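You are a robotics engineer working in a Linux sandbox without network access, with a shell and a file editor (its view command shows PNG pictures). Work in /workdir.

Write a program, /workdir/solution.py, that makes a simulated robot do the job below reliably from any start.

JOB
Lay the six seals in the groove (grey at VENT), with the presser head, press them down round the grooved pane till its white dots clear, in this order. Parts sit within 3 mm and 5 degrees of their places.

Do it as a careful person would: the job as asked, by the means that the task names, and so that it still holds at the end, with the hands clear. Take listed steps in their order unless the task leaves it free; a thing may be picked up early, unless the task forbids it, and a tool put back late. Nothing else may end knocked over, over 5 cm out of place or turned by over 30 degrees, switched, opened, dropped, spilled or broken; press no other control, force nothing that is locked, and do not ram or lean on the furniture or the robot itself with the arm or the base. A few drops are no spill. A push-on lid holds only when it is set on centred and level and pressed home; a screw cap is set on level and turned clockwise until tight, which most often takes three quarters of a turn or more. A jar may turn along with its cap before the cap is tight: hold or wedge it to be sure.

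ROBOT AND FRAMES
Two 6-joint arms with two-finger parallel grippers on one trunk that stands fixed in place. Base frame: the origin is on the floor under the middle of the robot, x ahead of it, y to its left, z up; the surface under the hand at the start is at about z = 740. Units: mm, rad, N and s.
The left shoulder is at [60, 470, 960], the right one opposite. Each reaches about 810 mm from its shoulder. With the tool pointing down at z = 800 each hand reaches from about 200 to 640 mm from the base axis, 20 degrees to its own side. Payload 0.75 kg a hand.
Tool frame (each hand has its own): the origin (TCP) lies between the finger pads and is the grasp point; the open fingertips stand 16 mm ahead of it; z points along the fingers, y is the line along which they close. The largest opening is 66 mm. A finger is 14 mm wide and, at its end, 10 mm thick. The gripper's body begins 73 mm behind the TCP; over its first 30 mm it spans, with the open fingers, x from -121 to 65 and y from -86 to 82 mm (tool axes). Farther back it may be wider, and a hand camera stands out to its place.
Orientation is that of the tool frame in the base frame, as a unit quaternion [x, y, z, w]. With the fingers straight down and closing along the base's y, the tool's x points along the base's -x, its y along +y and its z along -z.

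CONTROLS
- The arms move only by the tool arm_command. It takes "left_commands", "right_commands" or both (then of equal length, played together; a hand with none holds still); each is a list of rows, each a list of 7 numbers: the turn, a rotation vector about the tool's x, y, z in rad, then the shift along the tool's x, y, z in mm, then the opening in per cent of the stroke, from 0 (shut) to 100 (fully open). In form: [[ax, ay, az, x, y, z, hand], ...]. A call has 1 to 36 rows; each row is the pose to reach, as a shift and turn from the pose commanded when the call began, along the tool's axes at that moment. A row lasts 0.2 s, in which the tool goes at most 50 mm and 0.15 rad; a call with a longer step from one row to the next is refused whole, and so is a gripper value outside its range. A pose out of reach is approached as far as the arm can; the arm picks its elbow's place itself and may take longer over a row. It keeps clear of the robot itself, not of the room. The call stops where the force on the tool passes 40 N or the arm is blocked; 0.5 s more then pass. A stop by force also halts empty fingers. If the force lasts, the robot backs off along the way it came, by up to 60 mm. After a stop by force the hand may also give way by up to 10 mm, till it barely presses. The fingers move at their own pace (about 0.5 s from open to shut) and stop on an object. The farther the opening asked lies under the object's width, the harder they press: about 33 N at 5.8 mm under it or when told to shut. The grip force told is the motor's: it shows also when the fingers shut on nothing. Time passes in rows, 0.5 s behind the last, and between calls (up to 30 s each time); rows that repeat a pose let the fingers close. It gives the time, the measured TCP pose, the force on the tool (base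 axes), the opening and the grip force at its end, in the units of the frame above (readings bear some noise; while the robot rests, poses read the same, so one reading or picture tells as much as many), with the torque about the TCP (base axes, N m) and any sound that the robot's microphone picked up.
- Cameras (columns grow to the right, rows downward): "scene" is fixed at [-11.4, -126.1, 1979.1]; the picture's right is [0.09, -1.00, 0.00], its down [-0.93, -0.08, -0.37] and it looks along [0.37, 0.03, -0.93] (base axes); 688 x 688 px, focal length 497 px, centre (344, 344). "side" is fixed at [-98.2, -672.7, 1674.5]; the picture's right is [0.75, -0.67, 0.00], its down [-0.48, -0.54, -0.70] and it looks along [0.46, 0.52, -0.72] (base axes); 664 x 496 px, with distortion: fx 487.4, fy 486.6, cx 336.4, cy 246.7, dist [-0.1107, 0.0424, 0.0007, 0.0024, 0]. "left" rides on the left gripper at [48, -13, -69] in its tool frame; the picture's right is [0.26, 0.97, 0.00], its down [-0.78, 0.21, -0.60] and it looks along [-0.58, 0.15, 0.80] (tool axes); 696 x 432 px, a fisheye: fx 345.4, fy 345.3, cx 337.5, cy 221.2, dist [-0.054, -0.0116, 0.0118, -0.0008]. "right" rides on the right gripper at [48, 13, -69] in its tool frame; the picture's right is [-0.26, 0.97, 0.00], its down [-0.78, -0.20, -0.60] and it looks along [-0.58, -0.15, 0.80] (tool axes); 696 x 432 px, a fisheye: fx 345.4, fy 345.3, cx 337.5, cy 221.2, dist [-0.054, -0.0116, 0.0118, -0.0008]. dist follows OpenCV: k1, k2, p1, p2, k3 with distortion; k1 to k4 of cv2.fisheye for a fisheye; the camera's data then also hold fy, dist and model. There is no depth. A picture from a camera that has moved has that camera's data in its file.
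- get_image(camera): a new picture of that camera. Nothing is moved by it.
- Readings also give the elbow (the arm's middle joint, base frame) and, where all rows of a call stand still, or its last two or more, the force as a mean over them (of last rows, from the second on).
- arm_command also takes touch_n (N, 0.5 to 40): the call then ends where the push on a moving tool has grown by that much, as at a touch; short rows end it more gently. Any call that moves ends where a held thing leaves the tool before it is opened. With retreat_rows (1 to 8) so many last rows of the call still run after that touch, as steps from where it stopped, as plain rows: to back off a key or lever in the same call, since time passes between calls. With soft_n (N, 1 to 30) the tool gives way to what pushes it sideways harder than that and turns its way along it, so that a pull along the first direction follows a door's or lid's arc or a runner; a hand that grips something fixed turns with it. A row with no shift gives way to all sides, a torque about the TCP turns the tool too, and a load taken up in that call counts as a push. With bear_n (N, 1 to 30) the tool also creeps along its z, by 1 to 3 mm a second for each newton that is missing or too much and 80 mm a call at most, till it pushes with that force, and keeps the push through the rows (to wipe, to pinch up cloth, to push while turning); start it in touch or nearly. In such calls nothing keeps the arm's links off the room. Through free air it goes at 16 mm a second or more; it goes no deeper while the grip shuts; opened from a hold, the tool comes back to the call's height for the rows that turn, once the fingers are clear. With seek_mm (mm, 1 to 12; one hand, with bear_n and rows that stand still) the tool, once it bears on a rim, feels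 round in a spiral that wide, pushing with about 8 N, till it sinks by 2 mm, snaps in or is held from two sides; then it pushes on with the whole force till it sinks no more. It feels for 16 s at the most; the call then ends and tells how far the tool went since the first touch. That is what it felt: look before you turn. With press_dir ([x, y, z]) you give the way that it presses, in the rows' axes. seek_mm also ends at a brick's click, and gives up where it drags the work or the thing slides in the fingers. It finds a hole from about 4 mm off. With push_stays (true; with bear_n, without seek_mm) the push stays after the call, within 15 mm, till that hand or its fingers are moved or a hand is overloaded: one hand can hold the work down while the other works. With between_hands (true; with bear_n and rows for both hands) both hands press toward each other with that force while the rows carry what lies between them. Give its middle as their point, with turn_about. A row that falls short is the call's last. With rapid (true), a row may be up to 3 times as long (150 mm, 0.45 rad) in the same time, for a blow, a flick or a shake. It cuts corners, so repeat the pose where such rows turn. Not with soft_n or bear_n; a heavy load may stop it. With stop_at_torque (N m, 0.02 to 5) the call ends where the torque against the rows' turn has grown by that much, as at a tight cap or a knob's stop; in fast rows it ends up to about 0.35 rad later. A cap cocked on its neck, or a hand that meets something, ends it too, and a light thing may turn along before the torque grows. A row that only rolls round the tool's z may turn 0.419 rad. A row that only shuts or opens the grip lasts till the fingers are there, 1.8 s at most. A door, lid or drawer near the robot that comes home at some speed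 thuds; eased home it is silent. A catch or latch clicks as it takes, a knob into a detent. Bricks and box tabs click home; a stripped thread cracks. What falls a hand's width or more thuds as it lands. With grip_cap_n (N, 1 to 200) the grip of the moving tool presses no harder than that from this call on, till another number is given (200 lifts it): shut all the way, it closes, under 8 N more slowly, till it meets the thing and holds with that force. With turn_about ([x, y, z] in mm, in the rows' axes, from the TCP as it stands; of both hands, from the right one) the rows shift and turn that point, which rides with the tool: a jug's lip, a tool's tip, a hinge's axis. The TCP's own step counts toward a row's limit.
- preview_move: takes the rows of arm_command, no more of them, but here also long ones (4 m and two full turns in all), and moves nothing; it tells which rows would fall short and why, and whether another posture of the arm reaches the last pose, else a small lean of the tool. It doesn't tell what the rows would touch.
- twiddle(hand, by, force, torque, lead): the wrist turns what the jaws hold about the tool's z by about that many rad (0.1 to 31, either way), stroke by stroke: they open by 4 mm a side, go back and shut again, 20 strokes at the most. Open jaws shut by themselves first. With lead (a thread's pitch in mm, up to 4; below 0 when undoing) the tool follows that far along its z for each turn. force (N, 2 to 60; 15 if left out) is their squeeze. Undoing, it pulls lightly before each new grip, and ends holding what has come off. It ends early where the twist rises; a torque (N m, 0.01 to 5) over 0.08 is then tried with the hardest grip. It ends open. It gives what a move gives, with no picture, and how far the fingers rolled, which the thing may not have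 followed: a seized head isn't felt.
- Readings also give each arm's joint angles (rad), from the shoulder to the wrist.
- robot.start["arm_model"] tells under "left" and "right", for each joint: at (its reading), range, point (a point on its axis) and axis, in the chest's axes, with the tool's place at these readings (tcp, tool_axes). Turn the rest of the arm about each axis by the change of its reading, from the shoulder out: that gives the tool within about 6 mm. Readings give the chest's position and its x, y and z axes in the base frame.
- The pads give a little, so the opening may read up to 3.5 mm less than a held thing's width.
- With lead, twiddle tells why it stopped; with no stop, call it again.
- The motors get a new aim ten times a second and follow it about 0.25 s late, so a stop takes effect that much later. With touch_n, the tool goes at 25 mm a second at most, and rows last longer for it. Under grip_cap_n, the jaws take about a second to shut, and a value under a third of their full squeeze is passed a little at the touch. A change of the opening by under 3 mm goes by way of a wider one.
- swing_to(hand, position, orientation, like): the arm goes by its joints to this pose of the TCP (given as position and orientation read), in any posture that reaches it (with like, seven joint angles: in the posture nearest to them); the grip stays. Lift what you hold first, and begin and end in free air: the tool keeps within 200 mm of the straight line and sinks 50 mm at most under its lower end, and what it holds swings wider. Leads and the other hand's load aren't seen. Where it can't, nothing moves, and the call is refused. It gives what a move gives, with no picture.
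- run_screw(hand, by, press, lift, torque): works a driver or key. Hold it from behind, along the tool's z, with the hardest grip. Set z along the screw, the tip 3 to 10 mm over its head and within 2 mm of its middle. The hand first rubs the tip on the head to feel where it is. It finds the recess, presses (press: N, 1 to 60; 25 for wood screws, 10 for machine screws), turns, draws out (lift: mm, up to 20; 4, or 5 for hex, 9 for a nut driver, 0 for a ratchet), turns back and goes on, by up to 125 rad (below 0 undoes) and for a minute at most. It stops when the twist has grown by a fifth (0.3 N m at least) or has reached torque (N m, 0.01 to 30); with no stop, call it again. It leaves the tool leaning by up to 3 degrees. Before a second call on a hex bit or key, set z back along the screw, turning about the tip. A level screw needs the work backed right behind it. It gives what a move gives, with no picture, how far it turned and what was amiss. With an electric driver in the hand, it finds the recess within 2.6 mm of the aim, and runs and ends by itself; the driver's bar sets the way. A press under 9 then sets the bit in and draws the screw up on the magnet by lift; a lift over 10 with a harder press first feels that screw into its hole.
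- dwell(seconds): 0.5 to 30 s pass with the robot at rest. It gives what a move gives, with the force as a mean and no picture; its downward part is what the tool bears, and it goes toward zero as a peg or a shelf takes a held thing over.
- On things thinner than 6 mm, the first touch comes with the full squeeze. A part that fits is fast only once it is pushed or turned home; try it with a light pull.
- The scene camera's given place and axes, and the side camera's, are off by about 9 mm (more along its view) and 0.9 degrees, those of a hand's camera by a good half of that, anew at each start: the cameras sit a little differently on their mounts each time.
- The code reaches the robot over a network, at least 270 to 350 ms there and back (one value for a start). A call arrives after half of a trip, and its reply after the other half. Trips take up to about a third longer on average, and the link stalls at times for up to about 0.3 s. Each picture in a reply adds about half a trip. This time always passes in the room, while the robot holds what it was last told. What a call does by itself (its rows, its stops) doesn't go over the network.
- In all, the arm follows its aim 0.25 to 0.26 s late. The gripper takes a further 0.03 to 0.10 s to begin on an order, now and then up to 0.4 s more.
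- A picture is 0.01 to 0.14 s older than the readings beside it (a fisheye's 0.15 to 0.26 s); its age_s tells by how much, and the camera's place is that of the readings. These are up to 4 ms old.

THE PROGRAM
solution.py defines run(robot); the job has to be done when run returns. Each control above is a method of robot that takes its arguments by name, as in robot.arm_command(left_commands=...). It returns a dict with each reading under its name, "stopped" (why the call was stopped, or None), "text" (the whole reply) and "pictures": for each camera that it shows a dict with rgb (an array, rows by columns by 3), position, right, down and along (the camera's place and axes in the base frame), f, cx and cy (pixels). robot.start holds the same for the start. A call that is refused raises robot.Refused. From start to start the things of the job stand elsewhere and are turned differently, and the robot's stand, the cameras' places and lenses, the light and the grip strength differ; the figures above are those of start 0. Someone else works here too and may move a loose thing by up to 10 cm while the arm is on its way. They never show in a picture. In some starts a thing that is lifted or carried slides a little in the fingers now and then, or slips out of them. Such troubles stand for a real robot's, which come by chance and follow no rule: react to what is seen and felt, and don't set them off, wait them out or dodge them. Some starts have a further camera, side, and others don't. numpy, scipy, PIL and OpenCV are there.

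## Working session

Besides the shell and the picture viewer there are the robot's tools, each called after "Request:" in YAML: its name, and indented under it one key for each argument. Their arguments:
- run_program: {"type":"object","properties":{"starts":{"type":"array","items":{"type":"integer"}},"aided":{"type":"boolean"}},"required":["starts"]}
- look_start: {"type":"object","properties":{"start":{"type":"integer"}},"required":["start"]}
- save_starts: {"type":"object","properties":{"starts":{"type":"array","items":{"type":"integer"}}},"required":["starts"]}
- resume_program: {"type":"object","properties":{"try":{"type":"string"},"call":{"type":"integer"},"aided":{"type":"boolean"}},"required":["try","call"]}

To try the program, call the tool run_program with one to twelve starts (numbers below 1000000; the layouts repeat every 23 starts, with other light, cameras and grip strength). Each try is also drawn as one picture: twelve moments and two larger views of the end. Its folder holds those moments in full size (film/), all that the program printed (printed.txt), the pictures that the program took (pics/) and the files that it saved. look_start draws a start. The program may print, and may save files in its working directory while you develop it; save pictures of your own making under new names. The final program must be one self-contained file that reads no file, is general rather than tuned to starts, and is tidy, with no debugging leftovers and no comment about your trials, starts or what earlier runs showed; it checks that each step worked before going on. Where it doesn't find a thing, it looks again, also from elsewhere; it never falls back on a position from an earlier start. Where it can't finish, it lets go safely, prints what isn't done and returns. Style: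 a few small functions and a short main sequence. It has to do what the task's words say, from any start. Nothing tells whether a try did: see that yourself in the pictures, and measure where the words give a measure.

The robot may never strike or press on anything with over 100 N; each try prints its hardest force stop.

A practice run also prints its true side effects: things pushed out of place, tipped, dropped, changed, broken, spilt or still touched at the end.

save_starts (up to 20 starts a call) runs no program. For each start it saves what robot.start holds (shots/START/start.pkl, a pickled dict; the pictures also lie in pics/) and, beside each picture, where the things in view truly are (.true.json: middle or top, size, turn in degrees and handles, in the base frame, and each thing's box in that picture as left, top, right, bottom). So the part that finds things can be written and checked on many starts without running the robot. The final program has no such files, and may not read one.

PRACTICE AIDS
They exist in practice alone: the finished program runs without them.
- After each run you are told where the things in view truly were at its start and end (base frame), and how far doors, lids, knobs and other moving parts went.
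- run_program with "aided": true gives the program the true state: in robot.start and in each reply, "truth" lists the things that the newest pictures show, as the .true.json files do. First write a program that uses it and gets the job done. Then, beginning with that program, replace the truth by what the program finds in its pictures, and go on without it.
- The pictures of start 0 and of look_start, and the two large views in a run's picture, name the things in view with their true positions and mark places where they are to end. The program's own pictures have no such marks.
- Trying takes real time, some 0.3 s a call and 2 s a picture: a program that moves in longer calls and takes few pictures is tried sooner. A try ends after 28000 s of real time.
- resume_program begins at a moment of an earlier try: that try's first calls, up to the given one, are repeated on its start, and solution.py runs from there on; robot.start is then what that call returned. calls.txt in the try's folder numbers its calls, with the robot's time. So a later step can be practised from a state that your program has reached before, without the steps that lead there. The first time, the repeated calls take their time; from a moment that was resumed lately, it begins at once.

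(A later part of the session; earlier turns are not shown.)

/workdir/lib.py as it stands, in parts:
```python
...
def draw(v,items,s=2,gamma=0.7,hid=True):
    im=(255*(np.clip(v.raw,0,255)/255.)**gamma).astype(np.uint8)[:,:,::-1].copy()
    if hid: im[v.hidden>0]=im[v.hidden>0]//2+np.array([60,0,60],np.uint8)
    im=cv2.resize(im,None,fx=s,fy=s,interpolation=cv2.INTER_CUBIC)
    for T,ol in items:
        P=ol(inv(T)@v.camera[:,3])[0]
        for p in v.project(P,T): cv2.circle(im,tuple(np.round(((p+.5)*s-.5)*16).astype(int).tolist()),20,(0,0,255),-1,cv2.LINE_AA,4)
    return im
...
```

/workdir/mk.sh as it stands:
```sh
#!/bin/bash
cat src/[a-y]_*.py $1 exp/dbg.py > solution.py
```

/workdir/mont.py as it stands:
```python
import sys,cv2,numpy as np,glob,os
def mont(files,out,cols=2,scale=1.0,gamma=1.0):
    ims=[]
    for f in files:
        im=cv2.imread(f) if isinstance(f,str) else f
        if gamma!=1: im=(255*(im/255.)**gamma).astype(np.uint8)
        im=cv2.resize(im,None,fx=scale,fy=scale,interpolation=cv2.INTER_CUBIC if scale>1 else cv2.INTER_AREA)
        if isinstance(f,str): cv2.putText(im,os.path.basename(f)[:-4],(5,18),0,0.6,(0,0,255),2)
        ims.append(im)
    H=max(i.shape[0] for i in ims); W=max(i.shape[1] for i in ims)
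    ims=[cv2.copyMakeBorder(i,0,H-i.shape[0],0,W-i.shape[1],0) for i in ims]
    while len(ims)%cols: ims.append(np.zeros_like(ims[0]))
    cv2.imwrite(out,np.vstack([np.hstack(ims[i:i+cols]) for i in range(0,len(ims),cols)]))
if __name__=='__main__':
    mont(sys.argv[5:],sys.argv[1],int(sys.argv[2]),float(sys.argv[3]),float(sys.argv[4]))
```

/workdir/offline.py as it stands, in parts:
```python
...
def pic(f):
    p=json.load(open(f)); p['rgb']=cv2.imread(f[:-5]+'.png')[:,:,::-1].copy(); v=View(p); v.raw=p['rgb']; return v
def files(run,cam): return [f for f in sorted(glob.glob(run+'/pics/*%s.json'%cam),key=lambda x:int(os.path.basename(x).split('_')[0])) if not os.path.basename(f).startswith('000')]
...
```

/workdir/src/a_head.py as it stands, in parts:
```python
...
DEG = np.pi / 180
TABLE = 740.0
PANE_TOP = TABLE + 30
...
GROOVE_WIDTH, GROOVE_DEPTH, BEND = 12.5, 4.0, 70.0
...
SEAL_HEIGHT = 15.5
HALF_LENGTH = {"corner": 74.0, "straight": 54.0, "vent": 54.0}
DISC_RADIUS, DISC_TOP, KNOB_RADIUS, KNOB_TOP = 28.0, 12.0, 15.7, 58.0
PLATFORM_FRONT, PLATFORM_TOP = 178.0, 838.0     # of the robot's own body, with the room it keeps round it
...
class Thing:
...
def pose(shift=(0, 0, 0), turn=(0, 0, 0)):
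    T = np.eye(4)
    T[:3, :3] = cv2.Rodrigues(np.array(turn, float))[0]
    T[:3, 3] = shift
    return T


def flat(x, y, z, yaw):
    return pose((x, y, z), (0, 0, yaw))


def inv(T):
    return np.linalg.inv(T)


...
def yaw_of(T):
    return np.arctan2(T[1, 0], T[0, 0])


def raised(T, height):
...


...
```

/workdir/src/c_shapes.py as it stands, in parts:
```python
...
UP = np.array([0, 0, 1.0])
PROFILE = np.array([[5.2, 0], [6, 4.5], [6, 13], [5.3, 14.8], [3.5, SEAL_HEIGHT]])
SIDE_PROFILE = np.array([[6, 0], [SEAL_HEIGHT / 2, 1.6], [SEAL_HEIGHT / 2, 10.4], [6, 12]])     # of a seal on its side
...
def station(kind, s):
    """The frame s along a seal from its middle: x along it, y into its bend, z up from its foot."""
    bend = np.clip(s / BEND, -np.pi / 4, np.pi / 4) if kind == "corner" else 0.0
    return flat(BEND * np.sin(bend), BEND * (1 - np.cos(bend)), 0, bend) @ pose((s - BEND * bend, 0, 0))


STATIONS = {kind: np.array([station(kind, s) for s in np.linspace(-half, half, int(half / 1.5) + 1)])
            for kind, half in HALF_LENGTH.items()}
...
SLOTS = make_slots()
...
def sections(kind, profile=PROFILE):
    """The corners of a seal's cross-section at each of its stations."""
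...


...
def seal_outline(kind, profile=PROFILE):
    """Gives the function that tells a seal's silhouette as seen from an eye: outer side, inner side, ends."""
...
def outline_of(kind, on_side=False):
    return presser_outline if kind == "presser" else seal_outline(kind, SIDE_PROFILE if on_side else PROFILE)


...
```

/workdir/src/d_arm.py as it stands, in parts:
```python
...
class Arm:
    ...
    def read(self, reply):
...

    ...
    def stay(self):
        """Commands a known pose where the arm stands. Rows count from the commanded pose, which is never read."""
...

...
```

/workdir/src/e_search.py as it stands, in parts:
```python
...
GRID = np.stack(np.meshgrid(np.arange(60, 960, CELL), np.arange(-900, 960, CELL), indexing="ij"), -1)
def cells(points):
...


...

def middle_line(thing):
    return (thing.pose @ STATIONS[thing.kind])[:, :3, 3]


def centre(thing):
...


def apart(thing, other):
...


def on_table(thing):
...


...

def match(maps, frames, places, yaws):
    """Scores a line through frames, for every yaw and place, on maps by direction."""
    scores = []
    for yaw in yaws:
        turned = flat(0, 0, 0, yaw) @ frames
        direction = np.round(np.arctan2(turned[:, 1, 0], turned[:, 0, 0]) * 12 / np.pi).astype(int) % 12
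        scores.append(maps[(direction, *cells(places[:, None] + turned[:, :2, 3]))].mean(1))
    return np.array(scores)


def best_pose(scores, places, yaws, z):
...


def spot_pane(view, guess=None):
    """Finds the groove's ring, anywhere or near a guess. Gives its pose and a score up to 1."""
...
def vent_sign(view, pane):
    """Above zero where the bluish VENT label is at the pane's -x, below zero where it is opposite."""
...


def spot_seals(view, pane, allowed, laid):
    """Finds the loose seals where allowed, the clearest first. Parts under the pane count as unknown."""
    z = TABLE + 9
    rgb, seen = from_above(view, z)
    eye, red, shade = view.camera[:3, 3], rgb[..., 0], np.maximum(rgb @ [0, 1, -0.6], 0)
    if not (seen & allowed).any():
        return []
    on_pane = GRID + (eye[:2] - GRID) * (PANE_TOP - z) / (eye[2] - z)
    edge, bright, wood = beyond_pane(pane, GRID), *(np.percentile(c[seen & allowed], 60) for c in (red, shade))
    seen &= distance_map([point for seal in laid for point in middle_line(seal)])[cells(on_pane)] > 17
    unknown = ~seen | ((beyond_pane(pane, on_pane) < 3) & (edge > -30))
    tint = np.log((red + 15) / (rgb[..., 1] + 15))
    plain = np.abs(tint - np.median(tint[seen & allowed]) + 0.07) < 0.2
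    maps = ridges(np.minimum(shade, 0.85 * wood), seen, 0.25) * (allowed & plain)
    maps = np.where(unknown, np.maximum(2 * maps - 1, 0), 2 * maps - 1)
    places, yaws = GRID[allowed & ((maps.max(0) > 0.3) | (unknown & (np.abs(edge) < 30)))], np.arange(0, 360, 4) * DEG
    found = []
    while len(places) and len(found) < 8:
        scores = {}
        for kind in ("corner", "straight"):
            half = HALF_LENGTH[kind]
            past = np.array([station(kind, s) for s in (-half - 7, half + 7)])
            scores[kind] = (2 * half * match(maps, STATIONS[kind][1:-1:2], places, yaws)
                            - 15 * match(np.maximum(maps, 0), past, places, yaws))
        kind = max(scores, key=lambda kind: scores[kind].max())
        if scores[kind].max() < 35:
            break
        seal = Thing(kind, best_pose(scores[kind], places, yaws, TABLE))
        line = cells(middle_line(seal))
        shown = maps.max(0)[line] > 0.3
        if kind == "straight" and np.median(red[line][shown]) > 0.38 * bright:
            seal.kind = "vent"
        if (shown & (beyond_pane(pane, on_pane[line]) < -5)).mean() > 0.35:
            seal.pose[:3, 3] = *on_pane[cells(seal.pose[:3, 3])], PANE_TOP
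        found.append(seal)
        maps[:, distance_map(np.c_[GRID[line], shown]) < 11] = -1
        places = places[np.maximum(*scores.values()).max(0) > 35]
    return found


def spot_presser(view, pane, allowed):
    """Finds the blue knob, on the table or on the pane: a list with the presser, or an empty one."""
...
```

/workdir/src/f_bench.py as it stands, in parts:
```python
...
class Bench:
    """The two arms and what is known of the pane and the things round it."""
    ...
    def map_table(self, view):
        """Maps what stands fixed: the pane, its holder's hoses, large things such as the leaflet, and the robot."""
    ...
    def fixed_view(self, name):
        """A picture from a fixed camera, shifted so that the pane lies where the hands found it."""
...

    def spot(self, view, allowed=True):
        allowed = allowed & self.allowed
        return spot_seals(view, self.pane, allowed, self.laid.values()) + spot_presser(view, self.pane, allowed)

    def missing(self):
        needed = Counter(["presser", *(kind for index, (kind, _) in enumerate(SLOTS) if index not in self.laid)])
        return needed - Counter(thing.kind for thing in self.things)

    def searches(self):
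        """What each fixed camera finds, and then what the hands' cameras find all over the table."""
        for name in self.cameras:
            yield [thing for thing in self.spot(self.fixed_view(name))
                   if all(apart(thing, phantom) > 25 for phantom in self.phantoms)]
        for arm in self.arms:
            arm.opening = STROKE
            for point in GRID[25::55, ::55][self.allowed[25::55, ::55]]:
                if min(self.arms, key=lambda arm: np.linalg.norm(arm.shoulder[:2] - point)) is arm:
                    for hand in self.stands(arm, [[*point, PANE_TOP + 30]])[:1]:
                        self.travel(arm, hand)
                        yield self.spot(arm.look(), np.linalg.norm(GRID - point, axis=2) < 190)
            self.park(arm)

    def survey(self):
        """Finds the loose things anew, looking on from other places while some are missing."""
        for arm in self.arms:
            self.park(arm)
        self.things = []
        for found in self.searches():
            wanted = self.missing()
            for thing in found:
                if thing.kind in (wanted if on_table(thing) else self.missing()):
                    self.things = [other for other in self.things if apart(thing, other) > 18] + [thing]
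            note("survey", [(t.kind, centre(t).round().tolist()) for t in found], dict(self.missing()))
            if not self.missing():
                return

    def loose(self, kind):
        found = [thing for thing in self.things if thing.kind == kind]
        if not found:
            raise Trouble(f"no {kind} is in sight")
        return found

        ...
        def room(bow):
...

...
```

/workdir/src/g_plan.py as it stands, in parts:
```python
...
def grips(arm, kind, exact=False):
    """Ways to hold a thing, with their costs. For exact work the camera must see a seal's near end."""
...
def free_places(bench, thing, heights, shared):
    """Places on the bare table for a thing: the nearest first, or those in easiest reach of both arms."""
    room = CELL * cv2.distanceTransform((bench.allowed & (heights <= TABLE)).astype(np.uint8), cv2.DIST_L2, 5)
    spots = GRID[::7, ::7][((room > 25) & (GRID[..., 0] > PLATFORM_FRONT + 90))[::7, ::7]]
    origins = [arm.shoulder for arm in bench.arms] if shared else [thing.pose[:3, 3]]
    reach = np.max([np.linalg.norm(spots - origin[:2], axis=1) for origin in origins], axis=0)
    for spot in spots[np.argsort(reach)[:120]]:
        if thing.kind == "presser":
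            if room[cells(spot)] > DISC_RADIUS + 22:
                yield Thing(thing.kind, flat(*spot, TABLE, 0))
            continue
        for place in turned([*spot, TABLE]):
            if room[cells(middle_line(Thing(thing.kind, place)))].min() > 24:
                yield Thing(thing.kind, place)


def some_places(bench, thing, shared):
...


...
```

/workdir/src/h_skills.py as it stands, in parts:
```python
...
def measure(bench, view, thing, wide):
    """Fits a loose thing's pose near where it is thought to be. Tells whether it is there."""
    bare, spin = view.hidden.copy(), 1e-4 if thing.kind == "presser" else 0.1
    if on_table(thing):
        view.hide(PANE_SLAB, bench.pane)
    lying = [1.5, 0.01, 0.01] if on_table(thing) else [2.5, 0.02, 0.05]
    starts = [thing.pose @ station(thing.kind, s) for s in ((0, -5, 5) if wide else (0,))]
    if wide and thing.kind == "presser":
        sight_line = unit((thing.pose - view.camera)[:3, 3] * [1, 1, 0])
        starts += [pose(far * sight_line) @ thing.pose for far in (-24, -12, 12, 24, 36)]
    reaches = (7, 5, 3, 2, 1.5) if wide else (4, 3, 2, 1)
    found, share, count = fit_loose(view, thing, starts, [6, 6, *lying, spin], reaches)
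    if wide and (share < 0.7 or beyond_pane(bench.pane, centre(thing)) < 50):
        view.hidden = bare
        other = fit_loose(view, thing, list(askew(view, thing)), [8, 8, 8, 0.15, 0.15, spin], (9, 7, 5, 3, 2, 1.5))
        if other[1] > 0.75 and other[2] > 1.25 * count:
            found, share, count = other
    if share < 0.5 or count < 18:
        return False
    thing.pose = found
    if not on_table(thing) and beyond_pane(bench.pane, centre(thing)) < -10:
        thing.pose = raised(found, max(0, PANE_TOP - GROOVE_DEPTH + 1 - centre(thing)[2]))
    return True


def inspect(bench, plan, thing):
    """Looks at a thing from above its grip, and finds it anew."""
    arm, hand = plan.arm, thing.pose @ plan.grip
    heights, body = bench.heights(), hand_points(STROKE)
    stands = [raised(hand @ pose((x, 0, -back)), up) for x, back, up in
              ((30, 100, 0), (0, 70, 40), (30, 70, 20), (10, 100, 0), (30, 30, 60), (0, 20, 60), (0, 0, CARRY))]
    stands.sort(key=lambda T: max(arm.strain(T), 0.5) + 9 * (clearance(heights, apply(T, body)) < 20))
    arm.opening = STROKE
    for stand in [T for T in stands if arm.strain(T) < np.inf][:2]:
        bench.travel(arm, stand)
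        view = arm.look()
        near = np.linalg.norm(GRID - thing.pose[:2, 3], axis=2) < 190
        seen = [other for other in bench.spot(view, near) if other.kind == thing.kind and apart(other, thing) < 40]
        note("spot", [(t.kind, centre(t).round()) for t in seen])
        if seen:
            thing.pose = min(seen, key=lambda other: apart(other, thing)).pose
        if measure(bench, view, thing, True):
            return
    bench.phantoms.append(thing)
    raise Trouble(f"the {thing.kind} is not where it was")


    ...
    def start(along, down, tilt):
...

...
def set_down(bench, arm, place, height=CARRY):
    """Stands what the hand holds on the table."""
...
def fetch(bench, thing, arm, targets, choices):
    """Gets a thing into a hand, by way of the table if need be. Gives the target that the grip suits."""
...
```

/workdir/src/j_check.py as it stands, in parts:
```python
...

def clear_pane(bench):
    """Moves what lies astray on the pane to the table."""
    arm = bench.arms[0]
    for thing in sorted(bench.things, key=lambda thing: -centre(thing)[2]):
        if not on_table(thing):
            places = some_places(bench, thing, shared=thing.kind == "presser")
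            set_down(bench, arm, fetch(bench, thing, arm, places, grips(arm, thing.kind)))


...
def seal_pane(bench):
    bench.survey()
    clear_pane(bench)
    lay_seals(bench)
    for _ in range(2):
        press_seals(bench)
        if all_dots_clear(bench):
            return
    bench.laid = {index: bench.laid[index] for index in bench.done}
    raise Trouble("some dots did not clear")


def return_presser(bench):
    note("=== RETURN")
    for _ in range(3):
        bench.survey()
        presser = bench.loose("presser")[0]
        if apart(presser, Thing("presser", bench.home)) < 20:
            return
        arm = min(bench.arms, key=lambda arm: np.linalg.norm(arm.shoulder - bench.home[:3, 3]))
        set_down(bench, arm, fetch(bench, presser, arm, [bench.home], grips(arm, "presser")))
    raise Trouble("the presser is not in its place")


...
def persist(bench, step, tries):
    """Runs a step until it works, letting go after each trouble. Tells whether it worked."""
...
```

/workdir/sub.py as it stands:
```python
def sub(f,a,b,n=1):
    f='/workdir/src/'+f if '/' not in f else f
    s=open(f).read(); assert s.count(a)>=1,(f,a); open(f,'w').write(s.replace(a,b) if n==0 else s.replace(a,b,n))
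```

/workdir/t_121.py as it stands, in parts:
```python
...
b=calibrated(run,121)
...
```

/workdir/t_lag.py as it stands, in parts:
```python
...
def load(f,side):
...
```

```bash
cd /workdir && cp -r src src_bak8 && python3 - <<'E'
from sub import sub
sub('a_head.py','''HALF_LENGTH = {"corner": 74.0, "straight": 54.0, "vent": 54.0}
''','''HALF_LENGTH = {"corner": 74.0, "straight": 54.0, "vent": 54.0, "rocker": 74.0, "arch": 74.0}
ON_EDGE = {"rocker": (1, 0.0), "arch": (-1, 30.4)}      # a corner that fell so: how it bends, its middle's height
''')
sub('c_shapes.py','''    bend = np.clip(s / BEND, -np.pi / 4, np.pi / 4) if kind == "corner" else 0.0
''','''    if kind in ON_EDGE:
        way, height = ON_EDGE[kind]
        roll = pose((0, 0, 6), (way * np.pi / 2, 0, 0))
        return raised(roll @ station("corner", s) @ inv(roll), height)
    bend = np.clip(s / BEND, -np.pi / 4, np.pi / 4) if kind == "corner" else 0.0
''')
sub('c_shapes.py','''    return presser_outline if kind == "presser" else seal_outline(kind, SIDE_PROFILE if on_side else PROFILE)
''','''    profile = SIDE_PROFILE if on_side or kind in ON_EDGE else PROFILE
    return presser_outline if kind == "presser" else seal_outline(kind, profile)
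''')
sub('e_search.py','''def match(maps, frames, places, yaws):
    """Scores a line through frames, for every yaw and place, on maps by direction."""
    scores = []
    for yaw in yaws:
        turned = flat(0, 0, 0, yaw) @ frames
        direction = np.round(np.arctan2(turned[:, 1, 0], turned[:, 0, 0]) * 12 / np.pi).astype(int) % 12
        scores.append(maps[(direction, *cells(places[:, None] + turned[:, :2, 3]))].mean(1))
    return np.array(scores)
''','''def cast(points, height, eye):
    """Where points that stand so high above a map's level appear in it. The eye's z counts from that level too."""
    return points + (points - eye[:2]) * height / (eye[2] - height)


def match(maps, frames, places, yaws, eye=(0, 0, np.inf)):
    """Scores a line through frames, for every yaw and place, on maps by direction."""
    scores = []
    for yaw in yaws:
        turned = flat(0, 0, 0, yaw) @ frames
        direction = np.round(np.arctan2(turned[:, 1, 0], turned[:, 0, 0]) * 12 / np.pi).astype(int) % 12
        points = cast(places[:, None] + turned[:, :2, 3], turned[:, 2:3, 3], eye)
        scores.append(maps[(direction, *cells(points))].mean(1))
    return np.array(scores)
''')
E
python3 - <<'E'
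from lib import *
for k in ON_EDGE:
    S=sections(k,SIDE_PROFILE); print(k,S.min((0,1)),S.max((0,1)),STATIONS[k][[0,25,-1],:3,3], STATIONS[k][:,:3,3].mean(0))
E
cat exp/res.py; cat exp/state.py; cat t_search.py
```

```text
rocker [-67.19  -7.75   0.02] [67.19  7.75 44.2 ] [[-67.19   0.    35.71]
 [  1.64   0.     0.02]
 [ 67.19   0.    35.71]] [-0.    0.   13.54]
arch [-67.19  -7.75  -1.8 ] [67.19  7.75 42.38] [[-58.71   0.    -1.8 ]
 [  1.38   0.    30.39]
 [ 58.71   0.    -1.8 ]] [-0.    0.   18.69]
def restore(robot,run,k):
    st=pickle.load(open('/workdir/runs/%s/state.pkl'%run,'rb'))
    now=robot.start
    robot.start=pickle.load(open('/workdir/shots/%d/start.pkl'%k,'rb'))
    bench=Bench(robot)
    bench.pane,bench.ground,bench.allowed=st['pane'],st['ground'],st['allowed']
    bench.things=[Thing(*t) for t in st['things']]
    bench.laid={i:Thing(k,bench.pane@s) for i,(k,s) in enumerate(SLOTS)}
    for a in bench.arms:
        d=[x for x in st['arms'] if x['side']==a.side][0]
        for key,v in d.items(): setattr(a,key,v)
        a.read(now)
    return bench
def save_state(bench, name, **more):
    import copy
    b = copy.copy(bench); b.robot = None
    b.arms = [copy.copy(a) for a in bench.arms]
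    for a in b.arms: a.robot = None
    def plain(x):
        if isinstance(x, Thing): return ('T', id(x), x.kind, x.pose)
        if isinstance(x, Arm): return ('A', {k: plain(v) for k, v in x.__dict__.items() if k != 'lens'})
        if isinstance(x, list): return [plain(v) for v in x]
        if isinstance(x, dict): return {k: plain(v) for k, v in x.items()}
        return x
    pickle.dump((plain(b.__dict__), plain(more), bench.robot.start), open(name, 'wb'))
    note("=== SAVED", name)
def load_state(robot, path):
    d, more, start = pickle.load(open(path, 'rb'))
    now, robot.start = robot.start, start
    bench = Bench(robot); things = {}
    arms = {a.side: a for a in bench.arms}
    def back_(x):
        if isinstance(x, tuple) and x[0] == 'T': return things.setdefault(x[1], Thing(x[2], x[3]))
        if isinstance(x, tuple) and x[0] == 'A':
            a = arms[x[1]['side']]
            a.__dict__.update({k: back_(v) for k, v in x[1].items() if k != 'robot'}); return a
        if isinstance(x, list): return [back_(v) for v in x]
        if isinstance(x, dict): return {k: back_(v) for k, v in x.items()}
        return x
    bench.__dict__.update({k: v for k, v in back_(d).items() if k != 'robot'})
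    return bench, back_(more)
def truth_at(arm, kind, place):
    arm.picture()
    return true(kind, place)
from lib import *
cam=sys.argv[1]; ims=[]
for k in (1,2,3,4,5,6,7,8,9,10,11,14):
    v=View(pickle.load(open('runs/007_start%d/parked.pkl'%k,'rb'))[cam]['pictures'][cam]); tr=truth(k)
    tr=pickle.load(open('runs/007_start%d/parked.pkl'%k,'rb'))['scene']['truth']
    t0=time.time(); pane,sc=spot_pane(v); t1=time.time()
    tp=[t for t in tr if 'pane' in t['name']][0]
    off=pane[:2,3]-tp['centre'][:2]
    table,cov=spot_table(v,pane)
    allowed=(morph(table&~cov,cv2.MORPH_ERODE,20)>0)
    loc=(GRID-pane[:2,3])@pane[:2,:2]; allowed&=~((loc[...,0]>105)&(loc[...,0]<215)&(abs(loc[...,1])<72)); allowed&=np.minimum(np.linalg.norm(GRID-[60,470],axis=2),np.linalg.norm(GRID-[60,-470],axis=2))<780
    S=spot_seals(v,pane,allowed,[]); t2=time.time()
    P=spot_presser(v,allowed)
    pr=[t for t in tr if 'presser' in t['name']]
    o=[]
    im=np.clip(from_above(v,749)[0],0,255).astype(np.uint8); im[~table]//=2; im[cov,1]//=2
    for s in S:
        T=s.pose;kind=s.kind; im[cells(middle_line(s))]=(255,0,0)
        c=apply(T,[0,16.5 if kind=='corner' else 0,0])[:2]-off
        t=min((t for t in tr if t['name'].endswith('seal')),key=lambda t:np.linalg.norm(c-t['centre'][:2]))
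        d=np.linalg.norm(c-t['centre'][:2])
        o.append('%s%s%s %d/%.2f d%d y%d'%(kind[0],'' if t['name'].startswith(kind) and d<25 else '!!(%d,%d)'%tuple(c-pane[:2,3]),'^' if T[2,3]>750 else '',s.score,s.shade,d,(yaw_of(T)/DEG-t['yaw']+90)%180-90))
    print(k,'pane %.2f vent %d'%(sc,vent_sign(v,pane)),off,round(yaw_of(pane)/DEG),(P[0].pose[:2,3]-off-pr[0]['centre'][:2]) if pr and P else None,'t %.1f %.1f'%(t1-t0,t2-t1),'\n    ',' | '.join(o))
    ims.append(im[::-1,::-1,::-1][:, :480].copy())
mont(ims,'v/a.png',3,1.3)
```

```bash
cd /workdir && python3 - <<'E'
from sub import sub
sub('a_head.py','(-1, 30.4)','(-1, 32.2)')
sub('e_search.py','''def spot_seals(view, pane, allowed, laid):
    """Finds the loose seals where allowed, the clearest first. Parts under the pane count as unknown."""
''','''def seal_scores(maps, kind, places, yaws, eye):
    """How much of a seal's length shows, less what shows past its ends. Lying flat counts as likelier."""
    half = HALF_LENGTH[kind]
    past = np.array([station(kind, s) for s in (-half - 7, half + 7)])
    return (2 * half * match(maps, STATIONS[kind][1:-1:2], places, yaws, eye)
            - 15 * match(np.maximum(maps, 0), past, places, yaws, eye) - HANDICAP * (kind in ON_EDGE))


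HANDICAP = 20


def spot_seals(view, pane, allowed, laid, on_edge):
    """Finds the loose seals where allowed, the clearest first. Parts under the pane count as unknown."""
''')
sub('e_search.py','''    eye, red, shade = view.camera[:3, 3], rgb[..., 0], np.maximum(rgb @ [0, 1, -0.6], 0)
''','''    eye, red, shade = view.camera[:3, 3] - z * UP, rgb[..., 0], np.maximum(rgb @ [0, 1, -0.6], 0)
''')
sub('e_search.py','''    on_pane = GRID + (eye[:2] - GRID) * (PANE_TOP - z) / (eye[2] - z)
''','''    on_pane = GRID + (eye[:2] - GRID) * (PANE_TOP - z) / eye[2]
''')
sub('e_search.py','''        scores = {}
        for kind in ("corner", "straight"):
            half = HALF_LENGTH[kind]
            past = np.array([station(kind, s) for s in (-half - 7, half + 7)])
            scores[kind] = (2 * half * match(maps, STATIONS[kind][1:-1:2], places, yaws)
                            - 15 * match(np.maximum(maps, 0), past, places, yaws))
        kind = max(scores, key=lambda kind: scores[kind].max())
        if scores[kind].max() < 35:
            break
        seal = Thing(kind, best_pose(scores[kind], places, yaws, TABLE))
        line = cells(middle_line(seal))
''','''        feet = {kind: places + (eye[:2] - places) * station(kind, 0)[2, 3] / eye[2]
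                for kind in ("corner", "straight", *(ON_EDGE if on_edge else ()))}
        scores = {kind: seal_scores(maps, kind, feet[kind], yaws, eye) for kind in feet}
        kind = max(scores, key=lambda kind: scores[kind].max())
        if scores[kind].max() < 35:
            break
        seal = Thing(kind, best_pose(scores[kind], feet[kind], yaws, TABLE))
        note("kinds", seal, scores, feet)
        line = cells(cast(middle_line(seal)[:, :2], STATIONS[kind][:, 2:3, 3], eye))
''')
sub('e_search.py','''        places = places[np.maximum(*scores.values()).max(0) > 35]''','''        places = places[np.max([*scores.values()], axis=(0, 1)) > 35]''')
sub('f_bench.py','''    def spot(self, view, allowed=True):
        allowed = allowed & self.allowed
        return spot_seals(view, self.pane, allowed, self.laid.values()) + spot_presser(view, self.pane, allowed)
''','''    def spot(self, view, allowed=True, on_edge=False):
        allowed = allowed & self.allowed
        seals = spot_seals(view, self.pane, allowed, self.laid.values(), on_edge)
        return seals + spot_presser(view, self.pane, allowed)
''')
E
cat > t_edge.py <<'E'
from offline import *
import lib
LOG=[]
def note(*a,**k):
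    if a[0]=='kinds':
        seal,scores,feet=a[1:]
        LOG.append((seal.kind,centre(seal).round()[:2].tolist(),round(yaw_of(seal.pose)/DEG),{k:round(float(scores[k][:,np.linalg.norm(feet[k]-seal.pose[:2,3],axis=1)<45].max())+lib.HANDICAP*(k in ON_EDGE)) for k in scores}))
lib.note=note
class B(Bench):
    def __init__(s,v):
        import types
        s.arms=[types.SimpleNamespace(shoulder=np.array([60,y,960.])) for y in (470,-470)]; s.laid={}
        p=spot_pane(v)[0]; s.pane=p@flat(0,0,0,np.pi*(vent_sign(v,p)<0)); s.map_table(v)
if __name__=='__main__':
  run='runs/049_start121'; b=B(pic(files(run,'scene')[0])); b.laid={i:Thing('corner',b.pane@SLOTS[i][1]) for i in (0,1)}
  for n in (143,144,168,169,193,194,380,381):
    v=pic(glob.glob('%s/pics/%03d_*.json'%(run,n))[0]); v.camera[:2,3]+=b.pane[:2,3]-spot_pane(v,b.pane)[0][:2,3]
    LOG.clear(); t=time.time(); b.spot(v,True,True); print(n,'%.1f s'%(time.time()-t),*LOG,sep='\n   ')
E
python3 t_edge.py
```

```text
143
   1.9 s
   ('rocker', [564.0, 18.0], 100, {'corner': 68, 'straight': 108, 'rocker': 148, 'arch': 148})
   ('straight', [429.0, -96.0], 8, {'corner': 43, 'straight': 108, 'rocker': 79, 'arch': 111})
   ('straight', [414.0, 594.0], 140, {'corner': 25, 'straight': 108, 'rocker': 80, 'arch': 117})
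   ('corner', [457.0, 418.0], -4, {'corner': 84, 'straight': 56, 'rocker': 65, 'arch': 78})
144
   2.1 s
   ('rocker', [564.0, 18.0], 96, {'corner': 110, 'straight': 108, 'rocker': 148, 'arch': 120})
   ('straight', [426.0, -96.0], 8, {'corner': 49, 'straight': 108, 'rocker': 49, 'arch': 60})
   ('straight', [417.0, 600.0], 140, {'corner': 36, 'straight': 108, 'rocker': 86, 'arch': 102})
   ('corner', [460.0, 421.0], -4, {'corner': 94, 'straight': 59, 'rocker': 52, 'arch': 106})
168
   1.9 s
   ('rocker', [564.0, 18.0], 100, {'corner': 68, 'straight': 108, 'rocker': 148, 'arch': 148})
   ('straight', [429.0, -96.0], 8, {'corner': 44, 'straight': 108, 'rocker': 79, 'arch': 112})
   ('straight', [414.0, 594.0], 140, {'corner': 26, 'straight': 108, 'rocker': 80, 'arch': 118})
   ('corner', [457.0, 418.0], -4, {'corner': 84, 'straight': 57, 'rocker': 65, 'arch': 79})
169
   2.2 s
   ('rocker', [564.0, 18.0], 96, {'corner': 109, 'straight': 108, 'rocker': 148, 'arch': 120})
   ('straight', [426.0, -93.0], 8, {'corner': 49, 'straight': 108, 'rocker': 49, 'arch': 61})
   ('straight', [417.0, 600.0], 140, {'corner': 32, 'straight': 108, 'rocker': 84, 'arch': 100})
   ('corner', [460.0, 421.0], -4, {'corner': 94, 'straight': 60, 'rocker': 53, 'arch': 107})
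193
   2.0 s
   ('rocker', [564.0, 18.0], 100, {'corner': 68, 'straight': 108, 'rocker': 148, 'arch': 148})
   ('straight', [429.0, -96.0], 8, {'corner': 42, 'straight': 108, 'rocker': 80, 'arch': 112})
   ('straight', [414.0, 594.0], 140, {'corner': 25, 'straight': 108, 'rocker': 79, 'arch': 118})
   ('corner', [457.0, 418.0], -4, {'corner': 83, 'straight': 58, 'rocker': 65, 'arch': 80})
194
   2.2 s
   ('rocker', [564.0, 18.0], 96, {'corner': 109, 'straight': 108, 'rocker': 148, 'arch': 120})
   ('straight', [426.0, -96.0], 8, {'corner': 49, 'straight': 108, 'rocker': 49, 'arch': 60})
   ('straight', [417.0, 600.0], 140, {'corner': 35, 'straight': 108, 'rocker': 85, 'arch': 99})
   ('corner', [460.0, 421.0], -4, {'corner': 94, 'straight': 60, 'rocker': 52, 'arch': 107})
380
   1.9 s
   ('rocker', [564.0, 18.0], 100, {'corner': 68, 'straight': 108, 'rocker': 148, 'arch': 148})
   ('straight', [429.0, -96.0], 8, {'corner': 44, 'straight': 108, 'rocker': 79, 'arch': 111})
   ('straight', [414.0, 594.0], 140, {'corner': 25, 'straight': 108, 'rocker': 80, 'arch': 118})
   ('corner', [457.0, 418.0], -4, {'corner': 84, 'straight': 58, 'rocker': 66, 'arch': 80})
381
   2.2 s
   ('rocker', [564.0, 18.0], 96, {'corner': 109, 'straight': 108, 'rocker': 148, 'arch': 120})
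   ('straight', [426.0, -93.0], 8, {'corner': 49, 'straight': 108, 'rocker': 50, 'arch': 60})
   ('straight', [417.0, 600.0], 140, {'corner': 36, 'straight': 108, 'rocker': 86, 'arch': 99})
   ('corner', [460.0, 421.0], -4, {'corner': 94, 'straight': 60, 'rocker': 52, 'arch': 107})
```

```bash
cd /workdir && cat > t_edge2.py <<'E'
from t_edge import *
import lib
run='runs/049_start121'; b=B(pic(files(run,'scene')[0])); b.laid={i:Thing('corner',b.pane@SLOTS[i][1]) for i in (0,1)}
v=pic(glob.glob('%s/pics/%03d_*.json'%(run,143))[0])
got=[]
lib.note=lambda *a,**k: got.append(a) if a[0]=='kinds' else None
b.spot(v,True,True)
_,seal,scores,feet=got[0]; yaws=np.arange(0,360,4)*DEG
items=[]
for k in ('rocker','arch'):
    T=best_pose(scores[k],feet[k],yaws,TABLE); print(k,T[:3,3],yaw_of(T)/DEG,scores[k].max()); items.append((T,outline_of(k)))
ims=[draw(v,[it],6)[150*6:330*6,300*6:480*6] for it in items]
mont(ims,'v/a.png',2,0.6)
E
python3 t_edge2.py
```

```text
rocker [564.  18. 740.] 100.0 128.0
arch [569.42  -9.54 740.  ] 108.0 128.0
```

View /workdir/v/a.png

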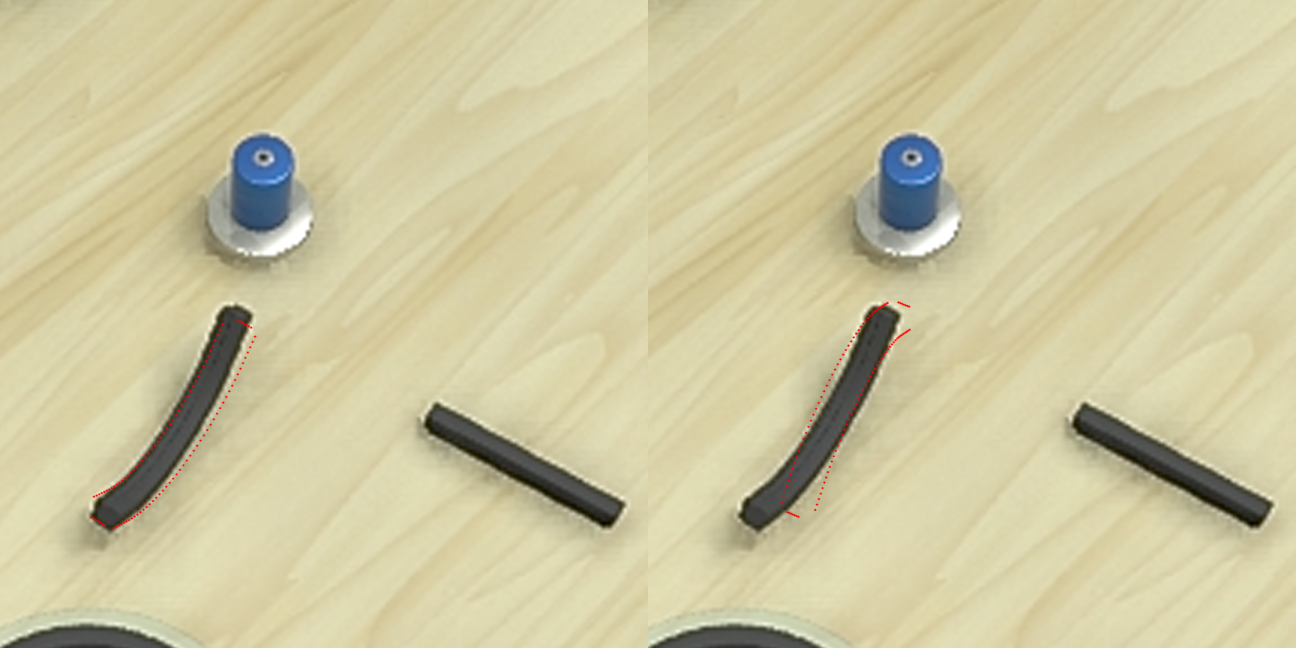

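```bash
cd /workdir && python3 - <<'E'
from sub import sub
sub('e_search.py',''' - HANDICAP * (kind in ON_EDGE))


HANDICAP = 20


def spot_seals(view, pane, allowed, laid, on_edge):
    """Finds the loose seals where allowed, the clearest first. Parts under the pane count as unknown."""
''',''' - 22 * (kind in ON_EDGE))


def spot_seals(view, pane, allowed, laid, expected):
    """Finds the loose seals where allowed, the clearest first. Parts under the pane count as unknown.

    A corner on its edge is only looked for where that kind is expected.
    """
''')
sub('e_search.py','''*(ON_EDGE if on_edge else ()))}''','''*ON_EDGE.keys() & {expected})}''')
sub('e_search.py','''        note("kinds", seal, scores, feet)
''','')
sub('f_bench.py','''    def spot(self, view, allowed=True, on_edge=False):
        allowed = allowed & self.allowed
        seals = spot_seals(view, self.pane, allowed, self.laid.values(), on_edge)
''','''    def spot(self, view, allowed=True, expected=None):
        allowed = allowed & self.allowed
        seals = spot_seals(view, self.pane, allowed, self.laid.values(), expected)
''')
sub('f_bench.py','''        return needed - Counter(thing.kind for thing in self.things)
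''','''        return needed - Counter(part_of(thing) for thing in self.things)
''')
sub('f_bench.py','''            yield [thing for thing in self.spot(self.fixed_view(name))
                   if all(apart(thing, phantom) > 25 for phantom in self.phantoms)]
''','''            view = self.fixed_view(name)
            for expected in (None, *ON_EDGE):
                yield [thing for thing in self.spot(view, expected=expected)
                       if all(thing.kind != phantom.kind or apart(thing, phantom) > 25 for phantom in self.phantoms)]
''')
sub('f_bench.py','''                if thing.kind in (wanted if on_table(thing) else self.missing()):''','''                if part_of(thing) in (wanted if on_table(thing) else self.missing()):''')
sub('e_search.py','''def middle_line(thing):''','''def part_of(thing):
    return "corner" if thing.kind in ON_EDGE else thing.kind


def middle_line(thing):''')
sub('h_skills.py','''        seen = [other for other in bench.spot(view, near) if other.kind == thing.kind and apart(other, thing) < 40]
''','''        seen = [other for other in bench.spot(view, near, thing.kind)
                if other.kind == thing.kind and apart(other, thing) < 40]
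''')
sub('h_skills.py','''    if share < 0.5 or count < 18:
        return False''','''    if share < (0.75 if thing.kind in ON_EDGE else 0.5) or count < 18:
        return False''')
sub('g_plan.py','''            if room[cells(middle_line(Thing(thing.kind, place)))].min() > 24:''','''            if room[cells(middle_line(Thing(thing.kind, place)))].min() > (55 if thing.kind in ON_EDGE else 24):''')
sub('f_bench.py','''    def loose(self, kind):''','''    def nearest_arm(self, place):
        return min(self.arms, key=lambda arm: np.linalg.norm(arm.shoulder - place[:3, 3]))

    def loose(self, kind):''')
sub('j_check.py','''        arm = min(bench.arms, key=lambda arm: np.linalg.norm(arm.shoulder - bench.home[:3, 3]))
''','''        arm = bench.nearest_arm(bench.home)
''')
sub('f_bench.py','''                if min(self.arms, key=lambda arm: np.linalg.norm(arm.shoulder[:2] - point)) is arm:''','''                if self.nearest_arm(flat(*point, TABLE, 0)) is arm:''')
open('src/i_turn.py','a').write('''

def tip_over(bench, seal):
    """Sets a corner that stands on its edge down at a slant, so that it falls flat."""
    arm = bench.nearest_arm(seal.pose)
    places = [place @ pose((0, 0, 10), (30 * DEG, 0, 0)) for place in some_places(bench, seal, shared=False)]
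    set_down(bench, arm, fetch(bench, seal, arm, places, grips(arm, seal.kind)))
''')
sub('j_check.py','''def clear_pane(bench):
    """Moves what lies astray on the pane to the table."""
    arm = bench.arms[0]
''','''def gather(bench):
    """Finds the loose things, lays flat what stands on its edge and moves what lies astray on the pane to the table."""
    arm = bench.arms[0]
    bench.survey()
    for seal in [thing for thing in bench.things if thing.kind in ON_EDGE][:1]:
        tip_over(bench, seal)
        bench.survey()
''')
sub('j_check.py','''    bench.survey()
    clear_pane(bench)
''','''    gather(bench)
''')
s=open('src/i_turn.py').read(); open('src/i_turn.py','w').write(s.replace('\n\n\n\n','\n\n\n'))
E
sed -n 125,150p runs/049_start121/calls.txt | tr '\n' ';'; cat exp/e20.py; tail -12 src/i_turn.py
```

```text
125 258.9 s get_image;126 261.9 s arm_command;127 262.3 s get_image;128 267.9 s arm_command;129 268.3 s get_image;130 275.6 s arm_command;131 278.9 s arm_command;132 284.2 s arm_command;133 287.2 s arm_command;134 287.6 s get_image;135 289.6 s arm_command;136 290.0 s get_image;137 296.9 s arm_command;138 299.9 s arm_command;139 300.3 s get_image;140 301.6 s get_image;141 308.0 s arm_command;142 310.7 s arm_command;143 311.1 s get_image;144 314.0 s arm_command;145 314.4 s get_image;146 317.4 s arm_command;147 317.8 s get_image;148 320.8 s arm_command;149 321.2 s get_image;150 326.8 s arm_command;_press = press
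_DONE = []
def press(bench, arm, point):
    _DONE.append(1)
    k = int(bench.robot.start["left_position"][0] * 10) % 4
    if len(_DONE) == 2:
        offset = [(0, 0), (68, 20), (-60, -100), (88, -40)][k]
        target = apply(bench.pane, [*offset, 36])
        hand = arm.hand()
        arm.move(pose(target - (hand @ arm.held)[:3, 3]) @ hand, 20)
        arm.fingers(60)
        arm.load = None
        note("=== DROPPED", k, truth_of(arm, "presser", pose(target)))
        raise Trouble("dropped on purpose")
    _press(bench, arm, point)
def truth_of(arm, kind, place):
    arm.picture()
    return true(kind, place)
    withdraw(giver)
    taker.move(back(taker.hand(), 70), 15)
    bench.park(giver)
    set_down(bench, taker, seal.pose)



def tip_over(bench, seal):
    """Sets a corner that stands on its edge down at a slant, so that it falls flat."""
    arm = bench.nearest_arm(seal.pose)
    places = [place @ pose((0, 0, 10), (30 * DEG, 0, 0)) for place in some_places(bench, seal, shared=False)]
    set_down(bench, arm, fetch(bench, seal, arm, places, grips(arm, seal.kind)))
```

```bash
cd /workdir && python3 - <<'E'
s=open('src/i_turn.py').read(); open('src/i_turn.py','w').write(s.replace('\n\n\n\n','\n\n\n'))
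from t_121 import *
pickle.dump(dict(pane=b.pane,ground=b.ground,allowed=b.allowed,arms={a.side:dict(errors=a.errors,mount=a.mount) for a in b.arms}),open('v/cal121.pkl','wb'))
E
cat > exp/r121.py <<'E'
import pickle
def restored(robot):
    st=pickle.load(open('/workdir/v/cal121.pkl','rb')); now=robot.start
    robot.start=pickle.load(open('/workdir/shots/121/start.pkl','rb'))
    bench=Bench(robot); bench.pane,bench.ground,bench.allowed=st['pane'],st['ground'],st['allowed']
    for a in bench.arms:
        a.__dict__.update(st['arms'][a.side]); a.read(now); a.stay()
    bench.laid={i:Thing('corner',bench.pane@SLOTS[i][1]) for i in (0,1)}
    return bench
E
cat exp/r121.py - > exp/e21.py <<'E'
def run(robot):
    bench=restored(robot)
    persist(bench, seal_pane, 8)
    persist(bench, return_presser, 4); persist(bench, clear_hands, 3)
E
./mk.sh exp/e21.py
```

```text
pane [453.35 259.85 770.  ] -0.2745550480247017 10
```

Request:
resume_program:
  try: "runs/049_start121"
  call: 138
  aided: true

```text
start 121: the program ran to its end; ended at 1039 s after 347 calls; force stops 0; side effects: none; picture: runs/052_start121/film.png
truly, at the start (base frame, mm): corner seal middle [532.0, -30.0, 748.0], turned 150.0 degrees; corner seal middle [606.0, 520.0, 748.0], turned 71.0 degrees; corner seal middle [457.0, 425.0, 748.0], turned 174.0 degrees; corner seal middle [372.0, 34.0, 748.0], turned -158.0 degrees; straight seal middle [430.0, -92.0, 748.0], turned -169.0 degrees; vent seal middle [418.0, 599.0, 748.0], turned -38.0 degrees; presser head middle [627.0, -113.0, 769.0], turned 141.0 degrees; grooved pane middle [449.0, 260.0, 766.0], turned -90.0 degrees; seal leaflet middle [797.0, 260.0, 873.0], turned -90.0 degrees
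truly, at the end (base frame, mm): corner seal middle [391.0, 373.0, 774.0], turned 45.0 degrees; corner seal middle [507.0, 147.0, 774.0], turned -136.0 degrees; corner seal middle [391.0, 146.0, 774.0], turned 135.0 degrees; corner seal middle [506.0, 373.0, 774.0], turned -45.0 degrees; straight seal middle [538.0, 259.0, 774.0], turned -90.0 degrees; vent seal middle [358.0, 261.0, 774.0], turned 90.0 degrees; presser head middle [630.0, -112.0, 769.0], turned 139.0 degrees; grooved pane middle [449.0, 260.0, 766.0], turned -90.0 degrees
Trouble in seal_pane: the corner is not where it was
Trouble in seal_pane: the fingers missed the corner
```

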